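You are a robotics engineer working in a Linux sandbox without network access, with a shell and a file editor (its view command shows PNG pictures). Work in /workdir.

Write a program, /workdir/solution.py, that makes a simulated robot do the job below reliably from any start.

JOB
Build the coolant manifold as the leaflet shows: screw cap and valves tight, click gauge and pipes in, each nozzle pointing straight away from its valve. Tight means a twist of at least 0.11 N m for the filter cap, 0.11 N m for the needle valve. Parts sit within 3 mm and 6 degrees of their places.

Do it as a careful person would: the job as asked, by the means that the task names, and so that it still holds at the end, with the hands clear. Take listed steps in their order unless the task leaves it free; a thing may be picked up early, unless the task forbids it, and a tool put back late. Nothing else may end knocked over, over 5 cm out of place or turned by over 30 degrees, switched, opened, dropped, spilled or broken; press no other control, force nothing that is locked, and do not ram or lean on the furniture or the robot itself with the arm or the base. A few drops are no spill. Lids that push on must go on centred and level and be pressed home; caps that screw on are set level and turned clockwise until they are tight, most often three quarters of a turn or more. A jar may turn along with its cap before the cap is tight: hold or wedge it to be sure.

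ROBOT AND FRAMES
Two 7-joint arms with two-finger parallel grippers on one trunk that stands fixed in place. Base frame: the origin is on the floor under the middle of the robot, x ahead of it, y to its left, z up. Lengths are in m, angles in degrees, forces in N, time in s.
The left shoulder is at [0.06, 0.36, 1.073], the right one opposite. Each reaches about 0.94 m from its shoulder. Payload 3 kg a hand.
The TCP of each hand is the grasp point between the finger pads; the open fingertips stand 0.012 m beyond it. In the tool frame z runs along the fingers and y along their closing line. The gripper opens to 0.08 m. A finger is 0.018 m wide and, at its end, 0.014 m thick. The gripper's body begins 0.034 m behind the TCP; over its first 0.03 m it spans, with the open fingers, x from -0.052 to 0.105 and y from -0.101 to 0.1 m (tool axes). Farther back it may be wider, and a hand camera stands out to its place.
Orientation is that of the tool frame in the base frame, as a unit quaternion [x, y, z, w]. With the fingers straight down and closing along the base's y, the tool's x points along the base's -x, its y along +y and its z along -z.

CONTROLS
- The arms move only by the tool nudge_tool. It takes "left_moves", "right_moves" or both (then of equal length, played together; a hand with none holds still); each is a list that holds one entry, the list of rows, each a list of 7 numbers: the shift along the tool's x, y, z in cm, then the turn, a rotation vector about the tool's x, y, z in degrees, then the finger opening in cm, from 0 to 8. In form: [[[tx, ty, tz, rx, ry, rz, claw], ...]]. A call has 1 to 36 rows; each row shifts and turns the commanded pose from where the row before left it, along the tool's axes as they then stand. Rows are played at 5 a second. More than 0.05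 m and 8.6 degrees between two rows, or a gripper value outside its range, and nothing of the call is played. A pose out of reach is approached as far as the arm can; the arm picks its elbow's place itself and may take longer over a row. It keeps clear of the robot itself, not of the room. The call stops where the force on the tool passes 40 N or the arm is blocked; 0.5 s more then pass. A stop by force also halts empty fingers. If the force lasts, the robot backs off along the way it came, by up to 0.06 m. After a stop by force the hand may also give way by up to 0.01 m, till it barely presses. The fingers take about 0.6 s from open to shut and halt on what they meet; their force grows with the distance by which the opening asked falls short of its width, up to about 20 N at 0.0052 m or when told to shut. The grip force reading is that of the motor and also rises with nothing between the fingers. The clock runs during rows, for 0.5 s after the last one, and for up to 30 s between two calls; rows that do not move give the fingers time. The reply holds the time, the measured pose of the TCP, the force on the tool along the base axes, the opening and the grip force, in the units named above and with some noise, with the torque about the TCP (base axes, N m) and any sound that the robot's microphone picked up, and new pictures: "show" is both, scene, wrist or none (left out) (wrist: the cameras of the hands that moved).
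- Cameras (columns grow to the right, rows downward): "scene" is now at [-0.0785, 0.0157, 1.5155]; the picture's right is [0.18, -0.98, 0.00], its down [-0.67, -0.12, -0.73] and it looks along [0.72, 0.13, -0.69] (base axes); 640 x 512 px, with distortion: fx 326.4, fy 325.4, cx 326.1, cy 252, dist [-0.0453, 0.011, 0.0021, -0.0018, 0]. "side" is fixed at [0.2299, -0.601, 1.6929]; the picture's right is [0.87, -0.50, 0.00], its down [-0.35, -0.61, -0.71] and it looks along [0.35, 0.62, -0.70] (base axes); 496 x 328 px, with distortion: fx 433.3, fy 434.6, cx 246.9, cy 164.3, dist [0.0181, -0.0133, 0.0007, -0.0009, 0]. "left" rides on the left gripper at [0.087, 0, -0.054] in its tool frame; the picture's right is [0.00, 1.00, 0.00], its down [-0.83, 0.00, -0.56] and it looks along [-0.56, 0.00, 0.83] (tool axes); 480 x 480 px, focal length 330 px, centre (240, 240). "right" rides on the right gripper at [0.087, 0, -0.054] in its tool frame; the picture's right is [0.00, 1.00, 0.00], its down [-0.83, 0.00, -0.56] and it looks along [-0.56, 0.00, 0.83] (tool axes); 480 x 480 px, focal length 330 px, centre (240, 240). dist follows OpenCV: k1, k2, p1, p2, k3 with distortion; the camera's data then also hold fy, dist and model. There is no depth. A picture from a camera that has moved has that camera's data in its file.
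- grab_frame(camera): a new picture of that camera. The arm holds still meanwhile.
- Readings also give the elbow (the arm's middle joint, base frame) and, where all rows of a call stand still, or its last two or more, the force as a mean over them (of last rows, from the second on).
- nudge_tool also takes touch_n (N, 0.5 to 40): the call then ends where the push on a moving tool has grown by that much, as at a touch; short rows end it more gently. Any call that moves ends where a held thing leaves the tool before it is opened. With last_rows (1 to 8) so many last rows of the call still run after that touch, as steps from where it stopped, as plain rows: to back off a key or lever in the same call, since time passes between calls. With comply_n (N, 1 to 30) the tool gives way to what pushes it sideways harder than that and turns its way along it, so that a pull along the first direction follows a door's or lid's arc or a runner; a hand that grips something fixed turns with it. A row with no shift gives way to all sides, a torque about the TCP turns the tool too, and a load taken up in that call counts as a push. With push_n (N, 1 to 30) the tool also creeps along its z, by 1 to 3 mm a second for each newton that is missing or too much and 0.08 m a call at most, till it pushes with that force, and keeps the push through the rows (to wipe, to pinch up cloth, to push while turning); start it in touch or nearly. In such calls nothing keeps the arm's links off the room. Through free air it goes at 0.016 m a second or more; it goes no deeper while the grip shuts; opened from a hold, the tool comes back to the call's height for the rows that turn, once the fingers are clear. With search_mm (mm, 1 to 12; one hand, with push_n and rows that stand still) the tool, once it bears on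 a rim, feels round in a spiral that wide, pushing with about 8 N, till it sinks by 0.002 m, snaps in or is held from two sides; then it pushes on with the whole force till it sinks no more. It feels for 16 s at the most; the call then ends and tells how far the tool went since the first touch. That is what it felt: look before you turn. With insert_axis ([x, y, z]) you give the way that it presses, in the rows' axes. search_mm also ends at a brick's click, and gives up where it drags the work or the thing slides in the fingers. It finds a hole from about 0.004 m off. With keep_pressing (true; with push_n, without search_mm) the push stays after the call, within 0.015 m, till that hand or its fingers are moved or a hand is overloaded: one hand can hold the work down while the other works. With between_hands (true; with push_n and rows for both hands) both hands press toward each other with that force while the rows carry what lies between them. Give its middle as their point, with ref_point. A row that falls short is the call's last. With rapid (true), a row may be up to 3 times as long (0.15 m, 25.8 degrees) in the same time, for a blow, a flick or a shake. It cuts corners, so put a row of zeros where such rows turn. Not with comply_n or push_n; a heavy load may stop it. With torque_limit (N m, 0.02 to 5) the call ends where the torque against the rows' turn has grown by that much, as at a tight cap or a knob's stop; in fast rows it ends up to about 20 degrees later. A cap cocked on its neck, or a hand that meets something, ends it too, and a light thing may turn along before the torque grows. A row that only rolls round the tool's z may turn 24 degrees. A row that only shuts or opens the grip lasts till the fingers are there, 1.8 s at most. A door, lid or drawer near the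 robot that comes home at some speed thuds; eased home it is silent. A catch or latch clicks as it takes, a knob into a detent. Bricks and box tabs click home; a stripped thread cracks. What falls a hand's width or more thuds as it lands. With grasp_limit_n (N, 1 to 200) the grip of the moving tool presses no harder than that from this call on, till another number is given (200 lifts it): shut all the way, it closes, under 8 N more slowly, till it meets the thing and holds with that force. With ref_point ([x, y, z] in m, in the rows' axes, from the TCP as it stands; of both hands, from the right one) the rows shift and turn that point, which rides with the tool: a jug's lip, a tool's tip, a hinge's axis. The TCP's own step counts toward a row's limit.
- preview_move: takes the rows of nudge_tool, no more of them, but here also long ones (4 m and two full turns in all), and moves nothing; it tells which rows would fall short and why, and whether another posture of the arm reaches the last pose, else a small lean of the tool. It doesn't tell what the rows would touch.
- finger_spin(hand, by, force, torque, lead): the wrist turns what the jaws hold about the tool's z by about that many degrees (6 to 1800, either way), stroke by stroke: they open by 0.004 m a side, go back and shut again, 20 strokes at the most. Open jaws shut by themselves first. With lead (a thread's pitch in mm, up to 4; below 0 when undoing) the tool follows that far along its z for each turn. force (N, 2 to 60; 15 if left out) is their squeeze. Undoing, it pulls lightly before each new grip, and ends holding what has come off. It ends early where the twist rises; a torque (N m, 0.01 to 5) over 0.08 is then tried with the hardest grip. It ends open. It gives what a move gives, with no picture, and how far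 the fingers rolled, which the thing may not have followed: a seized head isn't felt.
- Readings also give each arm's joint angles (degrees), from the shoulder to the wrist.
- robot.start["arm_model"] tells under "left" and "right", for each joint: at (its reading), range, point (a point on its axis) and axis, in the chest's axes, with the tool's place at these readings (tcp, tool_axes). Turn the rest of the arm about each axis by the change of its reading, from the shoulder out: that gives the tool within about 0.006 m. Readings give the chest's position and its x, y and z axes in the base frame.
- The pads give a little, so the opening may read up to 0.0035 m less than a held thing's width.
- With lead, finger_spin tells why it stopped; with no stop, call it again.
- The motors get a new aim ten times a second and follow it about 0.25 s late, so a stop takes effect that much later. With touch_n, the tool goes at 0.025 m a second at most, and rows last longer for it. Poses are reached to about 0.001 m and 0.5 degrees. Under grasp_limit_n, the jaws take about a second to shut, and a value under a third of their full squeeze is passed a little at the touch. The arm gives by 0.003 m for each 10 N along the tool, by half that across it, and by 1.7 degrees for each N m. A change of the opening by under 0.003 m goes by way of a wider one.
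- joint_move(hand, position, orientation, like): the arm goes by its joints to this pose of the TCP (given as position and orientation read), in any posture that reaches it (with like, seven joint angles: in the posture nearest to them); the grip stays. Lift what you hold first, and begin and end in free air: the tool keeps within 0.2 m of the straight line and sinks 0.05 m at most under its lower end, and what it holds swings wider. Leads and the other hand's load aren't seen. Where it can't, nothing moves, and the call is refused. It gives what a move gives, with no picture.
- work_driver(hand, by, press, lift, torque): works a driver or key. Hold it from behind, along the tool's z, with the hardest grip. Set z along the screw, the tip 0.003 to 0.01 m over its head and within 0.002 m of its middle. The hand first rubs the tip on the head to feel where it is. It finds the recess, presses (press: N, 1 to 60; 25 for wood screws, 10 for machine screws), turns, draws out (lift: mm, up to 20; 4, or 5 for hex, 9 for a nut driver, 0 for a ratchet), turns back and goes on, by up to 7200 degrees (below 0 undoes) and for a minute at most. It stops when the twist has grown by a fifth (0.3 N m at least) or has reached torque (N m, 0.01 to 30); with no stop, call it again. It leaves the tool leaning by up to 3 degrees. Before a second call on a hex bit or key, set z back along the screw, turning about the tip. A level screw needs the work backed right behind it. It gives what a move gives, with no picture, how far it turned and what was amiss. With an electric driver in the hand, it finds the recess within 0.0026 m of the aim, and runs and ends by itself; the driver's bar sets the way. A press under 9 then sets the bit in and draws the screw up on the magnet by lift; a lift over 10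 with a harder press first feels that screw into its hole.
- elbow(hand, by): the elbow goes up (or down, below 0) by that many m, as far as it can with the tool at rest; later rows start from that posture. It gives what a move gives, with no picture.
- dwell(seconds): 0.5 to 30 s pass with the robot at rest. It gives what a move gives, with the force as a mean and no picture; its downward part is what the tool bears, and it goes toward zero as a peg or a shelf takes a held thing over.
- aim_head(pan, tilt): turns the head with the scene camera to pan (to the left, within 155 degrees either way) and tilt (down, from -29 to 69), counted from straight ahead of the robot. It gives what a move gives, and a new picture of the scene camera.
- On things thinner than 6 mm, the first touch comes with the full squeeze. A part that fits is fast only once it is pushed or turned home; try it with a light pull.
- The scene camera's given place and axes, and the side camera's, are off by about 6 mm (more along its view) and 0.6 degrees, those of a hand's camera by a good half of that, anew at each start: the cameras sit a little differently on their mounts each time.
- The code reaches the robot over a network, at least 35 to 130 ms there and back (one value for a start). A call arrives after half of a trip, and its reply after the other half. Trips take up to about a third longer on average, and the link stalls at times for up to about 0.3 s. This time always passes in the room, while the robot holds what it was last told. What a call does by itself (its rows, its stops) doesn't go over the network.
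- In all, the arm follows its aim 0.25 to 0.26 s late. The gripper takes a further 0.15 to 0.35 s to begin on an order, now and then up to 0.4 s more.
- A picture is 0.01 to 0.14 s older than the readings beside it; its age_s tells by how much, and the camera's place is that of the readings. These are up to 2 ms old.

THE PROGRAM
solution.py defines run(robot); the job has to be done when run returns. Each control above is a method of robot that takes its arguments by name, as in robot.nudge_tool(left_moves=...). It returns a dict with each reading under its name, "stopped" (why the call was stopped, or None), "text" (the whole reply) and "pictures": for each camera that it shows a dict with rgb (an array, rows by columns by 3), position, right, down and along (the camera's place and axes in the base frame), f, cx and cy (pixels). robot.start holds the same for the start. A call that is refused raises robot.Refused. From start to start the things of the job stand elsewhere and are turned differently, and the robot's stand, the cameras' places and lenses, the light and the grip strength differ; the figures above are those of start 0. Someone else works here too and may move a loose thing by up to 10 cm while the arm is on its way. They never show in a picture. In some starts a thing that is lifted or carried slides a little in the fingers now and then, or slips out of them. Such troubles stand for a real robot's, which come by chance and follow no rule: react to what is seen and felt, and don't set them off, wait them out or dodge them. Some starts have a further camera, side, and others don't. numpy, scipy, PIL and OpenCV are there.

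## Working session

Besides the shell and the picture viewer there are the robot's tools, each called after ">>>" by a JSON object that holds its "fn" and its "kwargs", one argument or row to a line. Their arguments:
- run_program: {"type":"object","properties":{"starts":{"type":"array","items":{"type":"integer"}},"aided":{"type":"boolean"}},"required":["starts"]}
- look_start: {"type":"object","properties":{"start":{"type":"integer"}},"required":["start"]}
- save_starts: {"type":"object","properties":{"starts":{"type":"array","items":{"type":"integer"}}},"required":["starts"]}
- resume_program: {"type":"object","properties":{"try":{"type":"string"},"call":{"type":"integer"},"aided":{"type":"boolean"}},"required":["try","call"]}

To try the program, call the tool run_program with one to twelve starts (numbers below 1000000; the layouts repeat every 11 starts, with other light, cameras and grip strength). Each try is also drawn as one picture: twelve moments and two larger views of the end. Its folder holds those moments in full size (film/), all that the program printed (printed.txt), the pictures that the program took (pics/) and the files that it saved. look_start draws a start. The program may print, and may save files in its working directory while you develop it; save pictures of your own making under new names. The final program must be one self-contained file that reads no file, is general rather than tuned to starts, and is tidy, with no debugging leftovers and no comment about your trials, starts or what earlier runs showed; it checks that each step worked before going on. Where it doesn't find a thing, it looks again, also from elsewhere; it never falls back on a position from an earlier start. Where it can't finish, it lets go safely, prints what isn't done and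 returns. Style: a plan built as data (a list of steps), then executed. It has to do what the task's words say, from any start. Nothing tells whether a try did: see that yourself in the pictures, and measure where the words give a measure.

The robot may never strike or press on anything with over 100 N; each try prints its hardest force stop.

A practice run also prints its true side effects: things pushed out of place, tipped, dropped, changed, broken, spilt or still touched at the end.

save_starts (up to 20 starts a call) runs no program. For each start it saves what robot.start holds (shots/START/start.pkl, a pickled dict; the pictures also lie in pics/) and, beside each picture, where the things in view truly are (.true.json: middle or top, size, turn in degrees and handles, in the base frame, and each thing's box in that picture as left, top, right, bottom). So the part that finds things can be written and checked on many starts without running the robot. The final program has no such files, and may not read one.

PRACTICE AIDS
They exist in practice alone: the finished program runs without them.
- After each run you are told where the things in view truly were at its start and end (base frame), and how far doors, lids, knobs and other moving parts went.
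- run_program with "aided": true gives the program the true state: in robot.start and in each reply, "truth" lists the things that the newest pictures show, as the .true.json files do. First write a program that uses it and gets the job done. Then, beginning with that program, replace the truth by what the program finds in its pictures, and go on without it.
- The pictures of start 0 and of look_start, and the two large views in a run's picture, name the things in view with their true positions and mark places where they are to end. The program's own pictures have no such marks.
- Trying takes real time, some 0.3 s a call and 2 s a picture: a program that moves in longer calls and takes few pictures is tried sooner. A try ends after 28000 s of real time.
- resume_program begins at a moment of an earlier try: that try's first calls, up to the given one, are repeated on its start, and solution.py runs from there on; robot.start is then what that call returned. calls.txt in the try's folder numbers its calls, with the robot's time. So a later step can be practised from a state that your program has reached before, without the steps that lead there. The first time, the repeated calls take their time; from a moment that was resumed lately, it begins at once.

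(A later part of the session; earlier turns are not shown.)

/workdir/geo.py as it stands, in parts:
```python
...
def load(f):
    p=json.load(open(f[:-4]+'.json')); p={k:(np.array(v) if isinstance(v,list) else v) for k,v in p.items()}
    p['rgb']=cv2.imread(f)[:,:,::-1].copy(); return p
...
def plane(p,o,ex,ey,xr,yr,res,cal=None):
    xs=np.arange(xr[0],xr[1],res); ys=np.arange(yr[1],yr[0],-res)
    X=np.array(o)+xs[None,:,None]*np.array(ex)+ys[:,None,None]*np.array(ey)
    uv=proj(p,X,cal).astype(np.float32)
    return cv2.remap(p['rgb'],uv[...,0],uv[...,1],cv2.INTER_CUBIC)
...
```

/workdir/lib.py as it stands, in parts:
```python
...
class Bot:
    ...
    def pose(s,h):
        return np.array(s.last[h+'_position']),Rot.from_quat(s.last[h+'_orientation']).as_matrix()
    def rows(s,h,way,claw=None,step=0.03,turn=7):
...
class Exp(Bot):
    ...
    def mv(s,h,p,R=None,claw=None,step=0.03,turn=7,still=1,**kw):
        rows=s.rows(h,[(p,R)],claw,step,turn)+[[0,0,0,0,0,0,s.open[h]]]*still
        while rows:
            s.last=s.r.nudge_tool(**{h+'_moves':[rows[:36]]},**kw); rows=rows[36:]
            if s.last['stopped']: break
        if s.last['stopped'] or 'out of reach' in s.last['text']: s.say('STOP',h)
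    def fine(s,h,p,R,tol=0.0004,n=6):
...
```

View /tmp/m0.png

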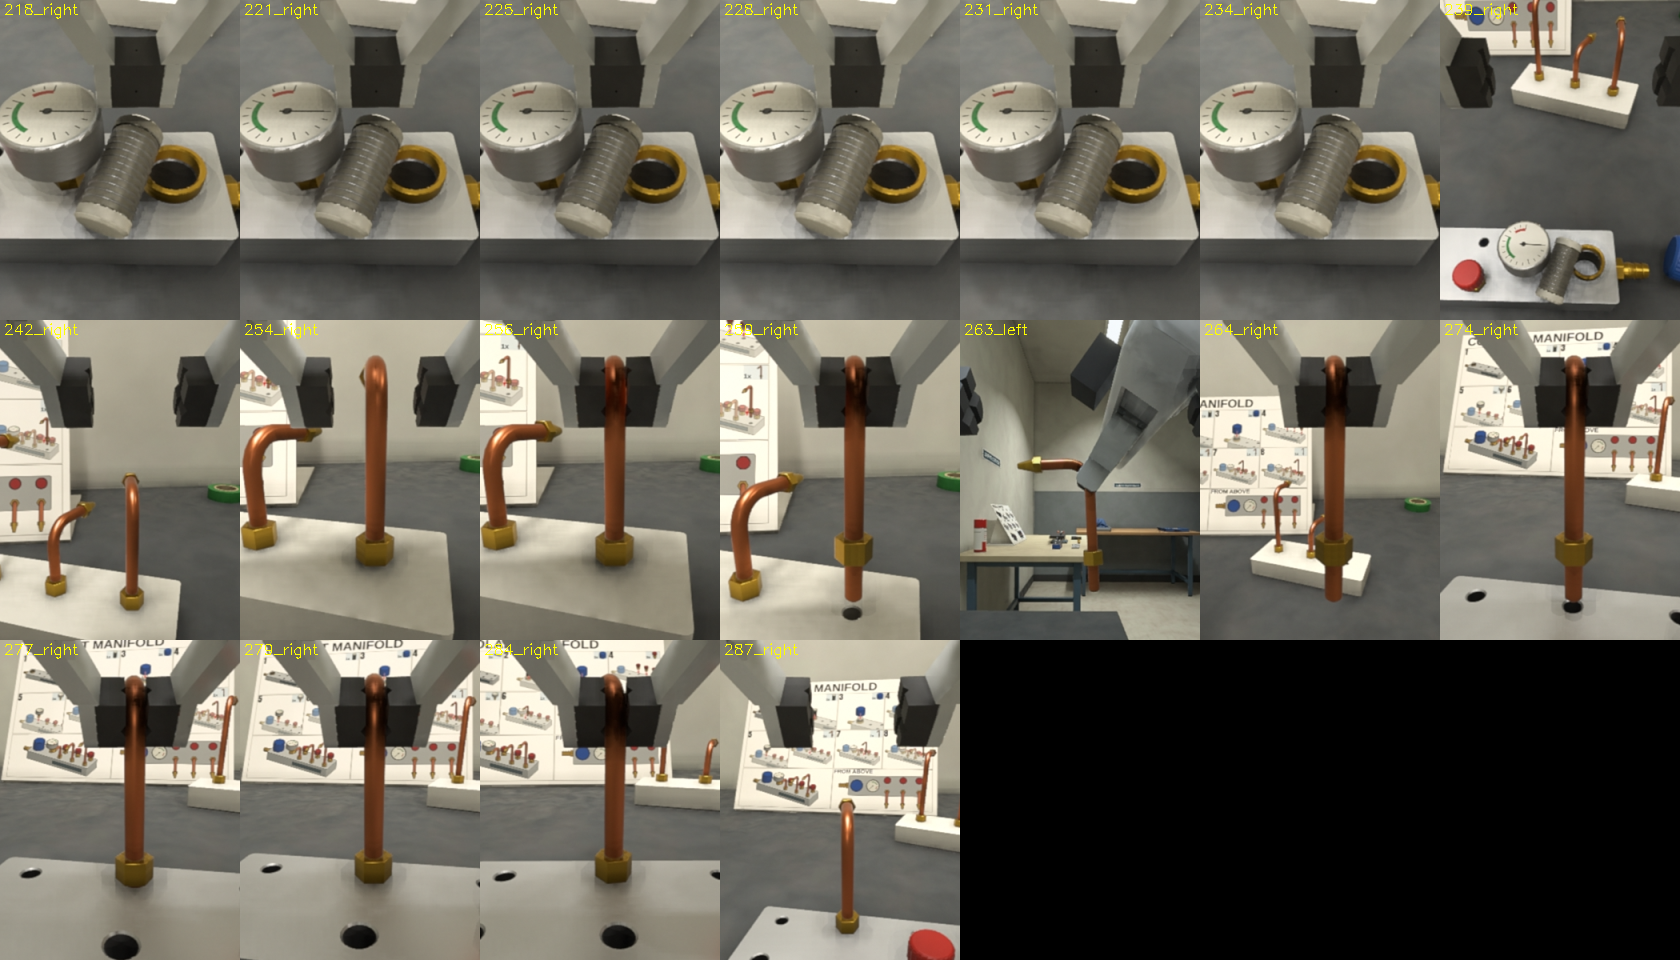

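```bash
cd /workdir
mkdir -p src; cat > src/00_head.py <<'E'
"""Builds the coolant manifold of the leaflet with two arms and their hand cameras.

Lengths are in metres and angles in degrees. A pose is a 4 x 4 matrix in the base frame.
"""
import math

import cv2
import numpy as np
from scipy import ndimage
from scipy.optimize import least_squares
from scipy.spatial.transform import Rotation

MM = 0.001
UP = np.array([0.0, 0.0, 1.0])
TABLE_Z = 0.74
TABLE_SIZE = (0.70, 1.20)


class Setback(Exception):
    """A step did not work; the robot can look again and try once more."""


# ---------------------------------------------------------------- geometry

def unit(v):
    v = np.asarray(v, float)
    return v / np.maximum(np.linalg.norm(v, axis=-1, keepdims=True), 1e-12)


def wrap(angle):
    return (angle + 180.0) % 360.0 - 180.0


def heading(v):
    v = np.asarray(v)
    return np.degrees(np.arctan2(v[..., 1], v[..., 0]))


def toward(angle):
    a = np.radians(angle)
    return np.stack([np.cos(a), np.sin(a), np.zeros_like(a)], -1)


def turn(axis, angle):
    """Rotation matrices about an axis, for one angle or many."""
    vector = np.radians(angle)[..., None] * np.asarray(axis, float)
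    return Rotation.from_rotvec(vector.reshape(-1, 3)).as_matrix().reshape(vector.shape[:-1] + (3, 3))


def pose(place=(0, 0, 0), axes=np.eye(3)):
    place, axes = np.asarray(place, float), np.asarray(axes, float)
    out = np.zeros(np.broadcast_shapes(place.shape[:-1], axes.shape[:-2]) + (4, 4))
    out[..., :3, :3], out[..., :3, 3], out[..., 3, 3] = axes, place, 1
    return out


def inverse(frame):
    axes = np.swapaxes(frame[..., :3, :3], -1, -2)
    return pose(-(axes @ frame[..., :3, 3:])[..., 0], axes)


def carry(frame, points):
    """Points given in a frame (or in each of many), as seen from outside."""
    points = np.asarray(points, float)
    if points.ndim == 1:
        return frame[..., :3, :3] @ points + frame[..., :3, 3]
    return points @ np.swapaxes(frame[..., :3, :3], -1, -2) + frame[..., None, :3, 3]


def shifted(frame, shift):
    return pose(frame[..., :3, 3] + shift, frame[..., :3, :3])


def angle_between(a, b):
    return np.degrees(np.arccos(np.clip(np.sum(unit(a) * unit(b), -1), -1, 1)))


def swing(a, b):
    """The shortest rotation that takes direction a to direction b."""
    return turn(unit(np.cross(a, b)), angle_between(a, b))


def hand_axes(yaw, lean=0.0, lean_to=None):
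    """Fingers down with the camera facing yaw, then leaning toward lean_to (or yaw)."""
    side = toward(np.asarray(yaw if lean_to is None else lean_to, float) - 90.0)
    return turn(side, np.asarray(lean, float)) @ turn(UP, np.asarray(yaw, float)) @ np.diag([-1.0, 1.0, -1.0])


def split_axes(axes):
    """The inverse of hand_axes: the lean as a rotation vector, and the yaw."""
    lean = swing(-UP, axes[:3, 2])
    return Rotation.from_matrix(lean).as_rotvec(), float(heading(-(lean.T @ axes[:3, 0])))


E
cat > src/10_arm.py <<'E'
# ---------------------------------------------------------------- the arms

CAMERA_MOUNT = pose([0.087, 0, -0.054], np.array([[0, -0.8264, -0.5631], [1, 0, 0], [0, -0.5631, 0.8264]]))
OPEN = 80 * MM


class Kinematics:
    """Tells which poses an arm reaches with its elbow up, and how easily."""

    def __init__(self, start, side):
        model = start["arm_model"][side]
        chest = pose(start["chest position"], np.array(start["chest axes"]).T)
        self.rest = np.array(model["at"], float)
        self.limits = np.array(model["range"], float)
        self.points = carry(chest, model["point"])
        self.axes = unit(model["axis"]) @ chest[:3, :3].T
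        u, _, v = np.linalg.svd(np.array(model["tool_axes"]).T)
        self.tool = chest @ pose(model["tcp"], u @ v)
        self.shoulder = self.points[0]
        self.roll_sign = np.sign(self.axes[6, 2])

    def bearing(self, place):
        return heading(place - self.shoulder)

    def forward(self, joints):
        frame = pose(np.zeros((len(joints), 3)))
        points, axes = [], []
        for point, axis, change in zip(self.points, self.axes, (joints - self.rest).T):
            points.append(carry(frame, point))
            axes.append(frame[:, :3, :3] @ axis)
            spin = turn(axis, change)
            frame = frame @ pose(point - spin @ point, spin)
        return frame @ self.tool, np.stack(points, 1), np.stack(axes, 1)

    def roll(self, yaw, place):
        """The yaw with the whole turns that the wrist's range asks for."""
        middle = self.bearing(place) + self.roll_sign * self.limits[6].mean()
        return middle + wrap(yaw - middle)

    def solve(self, goals):
        """Joint angles for each goal, and whether they reach it."""
        place = goals[:, :3, 3]
        bearing = self.bearing(place)
        level = swing(goals[:, :3, 2], -UP) @ goals[:, :3, :3]
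        joints = np.tile([0.0, 30.0, 0.0, 100.0, 0.0, 50.0, 0.0], (len(goals), 1))
        joints[:, 0] = bearing * np.sign(self.axes[0, 2])
        joints[:, 6] = self.roll_sign * (self.roll(heading(-level[:, :, 0]), place) - bearing)
        ease = np.array([1.0, 1.0, 0.3, 1.0, 1.0, 1.0, 1.0])
        for _ in range(25):
            joints = np.clip(joints, self.limits[:, 0] + 4, self.limits[:, 1] - 4)
            tool, points, axes = self.forward(joints)
            twist = Rotation.from_matrix(goals[:, :3, :3] @ np.swapaxes(tool[:, :3, :3], 1, 2)).as_rotvec()
            miss = np.concatenate([place - tool[:, :3, 3], 0.3 * twist], 1)
            jac = np.concatenate([np.cross(axes, tool[:, None, :3, 3] - points), 0.3 * axes], 2)
            weighted = jac * ease[:, None]
            step = weighted @ np.linalg.solve(np.swapaxes(jac, 1, 2) @ weighted + 2e-4 * np.eye(6), miss[..., None])
            step = np.degrees(step[..., 0])
            joints = joints + step / np.maximum(1, np.abs(step).max(1, keepdims=True) / 20)
        return joints, np.linalg.norm(miss, axis=1) < 1 * MM, points

    def strain(self, goals):
        """0 for a comfortable pose, about 1 near a limit, infinite out of reach."""
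        goals = np.asarray(goals).reshape(-1, 4, 4)
        strain = np.full(len(goals), np.inf)
        off_wrist = goals[:, :3, 3] - 0.207 * goals[:, :3, 2] - self.shoulder
        near = np.flatnonzero(np.linalg.norm(off_wrist, axis=1) < 0.81)
        if len(near):
            joints, reached, points = self.solve(goals[near])
            room = np.minimum(joints - self.limits[:, 0], self.limits[:, 1] - joints)
            stretch = np.linalg.norm(points[:, 4] - self.shoulder, axis=1)
            cost = (np.clip(1 - room / 30, 0, 1) ** 2).sum(1) + np.clip((stretch - 0.66) / 0.05, 0, None) ** 2
            cost += (joints[:, 2] / 90) ** 2 + (joints[:, 4] / 90) ** 2
            strain[near] = np.where(reached & (stretch < 0.711) & (room.min(1) > 6), cost, np.inf)
        return strain


class Arm:
    """Moves one hand and keeps track of its readings."""

    def __init__(self, robot, side):
        self.robot, self.side = robot, side
        self.model = Kinematics(robot.start, side)
        self.mount = CAMERA_MOUNT.copy()
        self.opening = OPEN
        self.heard = ""
        self.note(robot.start)

    def note(self, reply):
        side = self.side
        self.reply = reply
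        self.tool = pose(reply[side + "_position"], Rotation.from_quat(reply[side + "_orientation"]).as_matrix())
        self.width = reply[side + "_width"]
        self.force = np.array(reply.get(side + "_mean force", reply[side + "_force"]))
        self.heard += " " + str(reply.get("heard", ""))
        return reply

    def play(self, rows, **options):
        """Plays rows; returns why they were stopped, or None."""
        for first in range(0, len(rows), 36):
            reply = self.note(self.robot.nudge_tool(**{self.side + "_moves": [rows[first:first + 36]]}, **options))
            if reply["stopped"]:
                return reply["stopped"]
            if self.side + " hand out of reach" in reply["text"]:
                return "out of reach"
        return None

    def still(self, count):
        return [[0.0] * 6 + [float(self.opening * 100)] for _ in range(count)]

    def between(self, start, goal, step, twist=8.0):
        """Poses on the straight way to the goal, rolling the way round that the wrist allows."""
        (lean0, yaw0), (lean1, yaw1) = split_axes(start), split_axes(goal)
        roll = self.model.roll(yaw1, goal[:3, 3]) - self.model.roll(yaw0, start[:3, 3])
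        if abs(wrap(roll)) < 12:
            roll = wrap(roll)
        span = math.hypot(np.degrees(np.linalg.norm(lean1 - lean0)), roll)
        count = max(1, math.ceil(np.linalg.norm(goal[:3, 3] - start[:3, 3]) / step), math.ceil(span * 1.15 / twist))
        share = np.arange(1, count + 1)[:, None] / count
        axes = Rotation.from_rotvec(lean0 + share * (lean1 - lean0)).as_matrix() @ hand_axes(yaw0 + share[:, 0] * roll)
        return pose(start[:3, 3] + share * (goal[:3, 3] - start[:3, 3]), axes)

    def rows(self, way, step, twist=8.0):
        rows, last = [], self.tool
        for goal in way:
            for point in self.between(last, goal, step, twist):
                change = inverse(last) @ point
                spin = np.degrees(Rotation.from_matrix(change[:3, :3]).as_rotvec())
                rows.append([float(v) for v in (*change[:3, 3] * 100, *spin, self.opening * 100)])
                last = point
        return rows

    def move(self, *way, step=0.035, twist=8.0, **options):
        """Goes through the poses in turn and comes to rest."""
        stopped = self.play(self.rows(way, step, twist) + self.still(2), **options)
        if stopped:
            raise Setback("the %s arm stopped: %s" % (self.side, stopped))

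    def settle(self, goal, within=0.6 * MM, tries=6):
        """Corrects the pose until it reads right."""
        for _ in range(tries):
            miss = goal[:3, 3] - self.tool[:3, 3]
            twist = np.degrees(Rotation.from_matrix(goal[:3, :3].T @ self.tool[:3, :3]).magnitude())
            if np.linalg.norm(miss * [1, 1, 0.6]) < within and twist < 0.8:
                return
            self.move(goal, step=0.01)

    def grip(self, opening):
        self.opening = min(opening, OPEN)
        self.play(self.still(2))
        return self.width

    def look(self):
        picture = self.robot.grab_frame(camera=self.side)["pictures"][self.side]
        return View(picture, self)


E
cat > src/20_view.py <<'E'
# ---------------------------------------------------------------- pictures

class View:
    """One picture with its camera. A hand camera's place follows the arm's calibration."""

    def __init__(self, picture, arm=None):
        self.rgb = np.asarray(picture["rgb"]).astype(np.float32)
        u, _, v = np.linalg.svd(np.array([picture["right"], picture["down"], picture["along"]], float).T)
        self.given = pose(picture["position"], u @ v)
        self.focal = np.array([picture["f"], picture.get("fy", picture["f"])], float)
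        self.middle = np.array([picture["cx"], picture["cy"]], float)
        self.distortion = picture.get("dist")
        self.arm = arm
        self.tool = self.given @ inverse(CAMERA_MOUNT)
        self.width = arm.width if arm else None
        self.cache = {}

    @property
    def camera(self):
        return self.tool @ self.arm.mount if self.arm else self.given

    def project(self, points, camera=None):
        camera = self.camera if camera is None else camera
        seen = (np.asarray(points) - camera[:3, 3]) @ camera[:3, :3]
        flat = seen[..., :2] / np.maximum(seen[..., 2:], 1e-3)
        if self.distortion is not None:
            k1, k2, p1, p2, _ = self.distortion
            x, y = np.clip(flat[..., 0], -2, 2), np.clip(flat[..., 1], -2, 2)
            r2 = x * x + y * y
            gain = 1 + k1 * r2 + k2 * r2 * r2
            flat = np.stack([x * gain + 2 * p1 * x * y + p2 * (r2 + 2 * x * x),
                             y * gain + p1 * (r2 + 2 * y * y) + 2 * p2 * x * y], -1)
        return flat * self.focal + self.middle

    def on_plane(self, pixels, height):
        """Where the rays through a hand camera's pixels meet a level plane."""
        flat = (np.asarray(pixels, float) - self.middle) / self.focal
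        rays = np.concatenate([flat, np.ones_like(flat[..., :1])], -1) @ self.camera[:3, :3].T
        return self.camera[:3, 3] + rays * (height - self.camera[2, 3]) / np.minimum(rays[..., 2:], -1e-3)


def sample(image, pixels, outside=0.0):
    """The image's values at any array of pixel positions, interpolated."""
    flat = np.clip(pixels.reshape(-1, 2), -9, 9999).astype(np.float32)
    columns = 4096
    grid = np.zeros((-(-len(flat) // columns) * columns, 2), np.float32)
    grid[:len(flat)] = flat
    values = cv2.remap(image, grid.reshape(-1, columns, 2), None, cv2.INTER_LINEAR,
                       borderMode=cv2.BORDER_CONSTANT, borderValue=(outside,) * 4)
    return values.reshape((-1,) + image.shape[2:])[:len(flat)].reshape(pixels.shape[:-1] + image.shape[2:])


def find_table(views):
    """The table's frame: on the middle of its front edge, x pointing away over the top."""
    depth, width = TABLE_SIZE
    along, across = np.linspace(-0.5, 0.5, 31) * width, np.linspace(0.05, 0.6, 8) * depth
    rim = np.concatenate([np.c_[0 * along, along], np.c_[across, 0 * across + width / 2],
                          np.c_[across, 0 * across - width / 2]])
    out = np.repeat([[-1.0, 0], [0, 1.0], [0, -1.0]], [len(along), len(across), len(across)], 0)
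    greys = [np.log(cv2.GaussianBlur(view.rgb.mean(2), (0, 0), 1) + 10) for view in views]

    def best(yaws, fronts, sides, band):
        grid = np.stack(np.meshgrid(yaws, fronts, sides, indexing="ij"), -1).reshape(-1, 3)
        axes = turn(UP, grid[:, 0])
        frames = pose(axes[:, :, 0] * grid[:, 1:2] + axes[:, :, 1] * grid[:, 2:] + TABLE_Z * UP, axes)
        score = 0
        for view, grey in zip(views, greys):
            inner, outer = (sample(grey, view.project(carry(frames, np.c_[rim + out * side, 0 * rim[:, 0]])), np.nan)
                            for side in (-band, band))
            score = score + np.nansum(np.clip(outer - inner, -0.3, 0.3) * (inner < np.median(grey)), 1)
        return grid[score.argmax()], frames[score.argmax()]

    found, _ = best(np.arange(-80, 81, 4.0), np.arange(0.3, 0.85, 0.025), np.arange(-0.5, 0.5, 0.04), 0.035)
    steps = np.arange(-6, 7)
    return best(found[0] + steps * 0.6, found[1] + steps * 0.006, found[2] + steps * 0.01, 0.012)[1]


E
cat > build.sh <<'E'
cat src/*.py > sol.py
E
sh build.sh; cat > /tmp/t.py <<'E'
import pickle,time,sys
sys.path.insert(0,'/workdir')
from sol import *
for s in range(20):
    st=pickle.load(open(f'shots/{s}/start.pkl','rb'))
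    t=time.time(); T=find_table([View(st['pictures']['scene'])]); print(s,T[:2,3].round(3),heading(T[:3,0]).round(1),round(time.time()-t,1),end=' | ')
print()
for side,sg in(('left',1),('right',-1)):
    K=Kinematics(st,side)
    for lean in (0,20,45):
        xs=np.arange(.4,1.0,.02); t=time.time()
        G=pose(np.c_[xs,0*xs+.2*sg,0*xs+.78],hand_axes(0.,lean)); print(side,lean,K.strain(G).round(1).tolist(),round(time.time()-t,3))
    print(K.solve(pose([[0.6946,0.2059*sg,0.9239]],hand_axes(-70.*sg)))[0].round(1))
    print(K.solve(pose([[0.7452,0.2522*sg,0.894]],hand_axes(-108.*sg,20)))[0].round(1))
    print(K.strain(pose([0.65,0.2*sg,0.8],hand_axes(np.arange(-180,180,20.)))).round(1))
E
python3 /tmp/t.py
```

```text
0 [0.275 0.083] 0.6 0.8 | 1 [0.293 0.093] 0.6 0.6 | 2 [0.384 0.044] 15.4 0.6 | 3 [0.292 0.131] -1.8 0.6 | 4 [0.289 0.127] -0.6 0.6 | 5 [ 0.237 -0.214] -45.6 0.6 | 6 [0.296 0.167] -0.6 0.5 | 7 [0.575 0.114] -0.6 0.5 | 8 [0.306 0.147] -2.4 0.5 | 9 [0.405 0.073] 7.4 0.5 | 10 [ 0.42  -0.141] 19.0 0.6 | 11 [0.371 0.086] 8.6 0.7 | 12 [0.284 0.094] -1.2 0.6 | 13 [0.518 0.12 ] 0.0 0.5 | 14 [0.285 0.109] 1.8 0.5 | 15 [0.288 0.13 ] 0.0 0.5 | 16 [ 0.753 -0.355] -35.6 0.5 | 17 [0.417 0.08 ] 13.6 0.4 | 18 [0.297 0.071] 2.2 0.5 | 19 [0.517 0.125] 0.6 0.5 | 
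left 0 [0.2, 0.1, 0.1, 0.0, 0.0, 0.0, 0.0, 0.0, 0.0, 0.0, 0.0, 0.0, 0.0, 0.0, 0.0, 0.0, 0.0, 0.0, 0.0, 0.0, 0.1, 0.5, inf, inf, inf, inf, inf, inf, inf, inf] 0.04
left 20 [1.2, 1.0, 0.8, 0.6, 0.4, 0.3, 0.2, 0.1, 0.1, 0.1, 0.1, 0.0, 0.0, 0.0, 0.0, 0.0, 0.0, 0.0, 0.0, 0.0, 0.0, 0.0, 0.0, 0.1, 0.5, inf, inf, inf, inf, inf] 0.048
left 45 [inf, inf, inf, inf, inf, inf, inf, inf, inf, inf, inf, inf, inf, inf, inf, inf, 0.7, 0.6, 0.5, 0.4, 0.3, 0.2, 0.1, 0.1, 0.1, 0.2, 0.7, inf, inf, inf] 0.05
[[ 13.6  27.3  -0.  102.9   0.   49.8 -56.4]]
[[   1.5   39.6    4.    87.1   19.7   59.6 -114.3]]
[ 0.  0.  0.  0.  0.  0.  0.  0.  0.  0.  0.  0.  0.  0. inf inf inf  0.]
right 0 [0.2, 0.1, 0.1, 0.0, 0.0, 0.0, 0.0, 0.0, 0.0, 0.0, 0.0, 0.0, 0.0, 0.0, 0.0, 0.0, 0.0, 0.0, 0.0, 0.0, 0.1, 0.5, inf, inf, inf, inf, inf, inf, inf, inf] 0.047
right 20 [1.2, 1.0, 0.8, 0.6, 0.4, 0.3, 0.2, 0.1, 0.1, 0.1, 0.1, 0.0, 0.0, 0.0, 0.0, 0.0, 0.0, 0.0, 0.0, 0.0, 0.0, 0.0, 0.0, 0.1, 0.5, inf, inf, inf, inf, inf] 0.048
right 45 [inf, inf, inf, inf, inf, inf, inf, inf, inf, inf, inf, inf, inf, inf, inf, inf, 0.7, 0.6, 0.5, 0.4, 0.3, 0.2, 0.1, 0.1, 0.1, 0.2, 0.7, inf, inf, inf] 0.051
[[ 13.7  27.4   0.  102.8  -0.   49.8 -56.3]]
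[[   1.5   39.7    4.    87.    19.7   59.7 -114.3]]
[ 0.  0. inf inf inf  0.  0.  0.  0.  0.  0.  0.  0.  0.  0.  0.  0.  0.]
```

```bash
cd /workdir; python3 - <<'E'
s=open('src/20_view.py').read()
s=s[:s.index('def find_table')]+'''def find_table(views):
    """The table's frame: on the middle of its front edge, x pointing away over the dark top."""
    cell = 0.006
    deep, wide = (round(size / cell) for size in TABLE_SIZE)
    xs, ys = np.arange(0.25, 1.65, cell), np.arange(-1.1, 1.1, cell)
    grid = np.stack(np.meshgrid(xs, ys, [TABLE_Z], indexing="ij"), -1)[:, :, 0]
    greys = [np.log(view.rgb.mean(2) + 10) for view in views]
    best = (-np.inf, None)
    for yaw in np.arange(-75, 75.1, 1.0):
        axes = turn(UP, yaw)
        rise_x = rise_y = 0
        for view, grey in zip(views, greys):
            top = sample(grey, view.project(grid @ axes.T), np.nan)
            rise_x = rise_x + np.nan_to_num(np.clip(np.roll(top, -2, 0) - np.roll(top, 2, 0), -0.3, 0.3))
            rise_y = rise_y + np.nan_to_num(np.clip(np.roll(top, -2, 1) - np.roll(top, 2, 1), -0.3, 0.3))
        long_edge, short_edge = np.cumsum(rise_x, 1), np.cumsum(rise_y, 0)
        long_edge, short_edge = long_edge[:, wide:] - long_edge[:, :-wide], short_edge[deep:] - short_edge[:-deep]
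        score = long_edge[deep:] - long_edge[:-deep] + short_edge[:, wide:] - short_edge[:, :-wide]
        row, column = np.unravel_index(score.argmax(), score.shape)
        if score.max() > best[0]:
            best = (score.max(), pose(axes @ [xs[row], ys[column] + TABLE_SIZE[1] / 2, TABLE_Z], axes))
    return best[1]


'''
open('src/20_view.py','w').write(s)
E
sh build.sh; cat > /tmp/t.py <<'E'
import pickle,time,sys
sys.path.insert(0,'/workdir')
from sol import *
for s in range(20):
    st=pickle.load(open(f'shots/{s}/start.pkl','rb'))
    t=time.time(); T=find_table([View(st['pictures'][c]) for c in ('scene',)]); print(s,T[:2,3].round(3),heading(T[:3,0]).round(1),round(time.time()-t,1),end=' | ')
    T=find_table([View(st['pictures'][c]) for c in ('scene','left','right')]); print(T[:2,3].round(3),heading(T[:3,0]).round(1))
E
python3 /tmp/t.py
```

```text
0 [0.518 0.115] 1.0 3.4 | [0.52  0.106] 0.0
1 [0.532 0.112] 0.0 2.8 | [0.526 0.112] 0.0
2 [0.512 0.109] 1.0 3.2 | [0.512 0.103] 1.0
3 [0.524 0.109] 1.0 3.6 | [0.532 0.112] 0.0
4 [ 0.344 -0.156] 23.0 3.5 | [0.53  0.115] 1.0
5 [ 0.103 -0.469] -19.0 3.2 | [ 0.41  -0.341] -44.0
6 [ 0.354 -0.166] 24.0 3.3 | [0.532 0.172] 0.0
7 [0.361 0.095] 2.0 3.6 | [0.58  0.106] 0.0
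8 [0.538 0.124] 0.0 3.2 | [0.538 0.118] 0.0
9 [0.52  0.112] 0.0 3.1 | [0.52  0.106] 0.0
10 [0.52  0.118] 0.0 3.2 | [0.52  0.118] 0.0
11 [0.258 0.132] -1.0 3.3 | [0.526 0.124] 0.0
12 [0.52  0.136] 0.0 2.8 | [0.52  0.136] 0.0
13 [ 0.347 -0.19 ] 21.0 2.6 | [0.526 0.118] 0.0
14 [ 0.479 -0.238] 35.0 2.7 | [ 0.359 -0.177] 24.0
15 [0.532 0.124] 0.0 2.9 | [0.532 0.136] 0.0
16 [ 0.204 -0.206] -15.0 2.9 | [ 0.41  -0.341] -44.0
17 [ 0.328 -0.18 ] 18.0 2.6 | [0.523 0.151] 1.0
18 [0.578 0.122] 1.0 3.2 | [0.574 0.136] 0.0
19 [0.25  0.088] 4.0 3.0 | [0.52  0.118] 0.0
```

```bash
cd /workdir; cat > /tmp/t.py <<'E'
import pickle,numpy as np,cv2
def ray(p,u,v):
    K=np.array([[p['f'],0,p['cx']],[0,p.get('fy',p['f']),p['cy']],[0,0,1]])
    x,y=cv2.undistortPoints(np.array([[[u,v]]],float),K,np.array(p.get('dist',[0]*5),float))[0,0]
    return p['position'],x*p['right']+y*p['down']+p['along']
def onz(p,u,v,z):
    o,d=ray(p,u,v); return (o+d*(z-o[2])/d[2]).round(2)
P=pickle.load(open('shots/0/start.pkl','rb'))['pictures']
print('left wall',onz(P['scene'],112,340,0),onz(P['scene'],165,288,0),'bench',onz(P['scene'],88,460,.74),'back wall',onz(P['scene'],560,322,0))
E
python3 /tmp/t.py
cat > solution.py <<'E'
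import sys,os,json,pickle
sys.path.insert(0,'/workdir')
from sol import *
def run(robot):
    arms={s:Arm(robot,s) for s in('left','right')}; L,R=arms['left'],arms['right']
    pan=robot.start['head pan, tilt'][0]
    V=[]
    for a,sg in((L,1),(R,-1)):
        b=pan*0.6+sg*45
        p=a.model.shoulder+toward(b)*0.40; p[2]=1.12
        a.move(shifted(a.tool,[0,0,1.12-a.tool[2,3]]),pose(p,hand_axes(b-sg*65,10)))
        print(a.side,'grip',a.grip(0),a.reply[a.side+'_grip_force']); a.grip(OPEN); V.append(a.look())
    r=robot.aim_head(pan=pan,tilt=40); V.append(View(r['pictures']['scene']))
    T=find_table(V); print('table',T[:3,3].round(3),heading(T[:3,0]))
    yaw=float(heading(T[:3,0])); V=[]
    for a,ys in((L,(.42,.2,0.0)),(R,(-.42,-.2,0.0))):
        home=a.tool
        for y in ys:
            g=pose(carry(T,[0.13,y,0.30]),hand_axes(yaw,-8))
            if not np.isfinite(a.model.strain(g)[0]): print('skip',a.side,y); continue
            a.move(g); V.append(a.look())
        a.move(home)
    T=find_table(V); print('table',T[:3,3].round(3),heading(T[:3,0]))
    truth=a.reply['truth']; json.dump(truth,open('truth.json','w'))
    B=[t for t in robot.start['truth'] if 'block' in t['name']][0]; c=np.array(B['centre']); c[2]=.77
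    for a in (L,R):
        home=a.tool; br=float(a.model.bearing(c)); n=0
        for dy in (-60,0,60):
            for lean,d in((0,.22),(15,.22),(25,.25),(25,.32)):
                ax=hand_axes(br+dy,lean,br); cam=pose(axes=ax)@CAMERA_MOUNT
                g=pose(c-cam[:3,2]*d-cam[:3,3],ax)
                if a.model.strain(g)[0]<1.5 and g[2,3]>0.87:
                    a.move(shifted(a.tool,[0,0,max(0,.95-a.tool[2,3])]),shifted(g,[0,0,max(0,.95-g[2,3])]),g); a.look(); n+=1; break
        print(a.side,'views',n)
        a.move(shifted(a.tool,[0,0,.05]),home)
E
```

```text
left wall [0.63 1.31 0.  ] [1.01 1.22 0.  ] bench [0.01 0.54 0.74] back wall [ 1.18 -1.1   0.  ]
```

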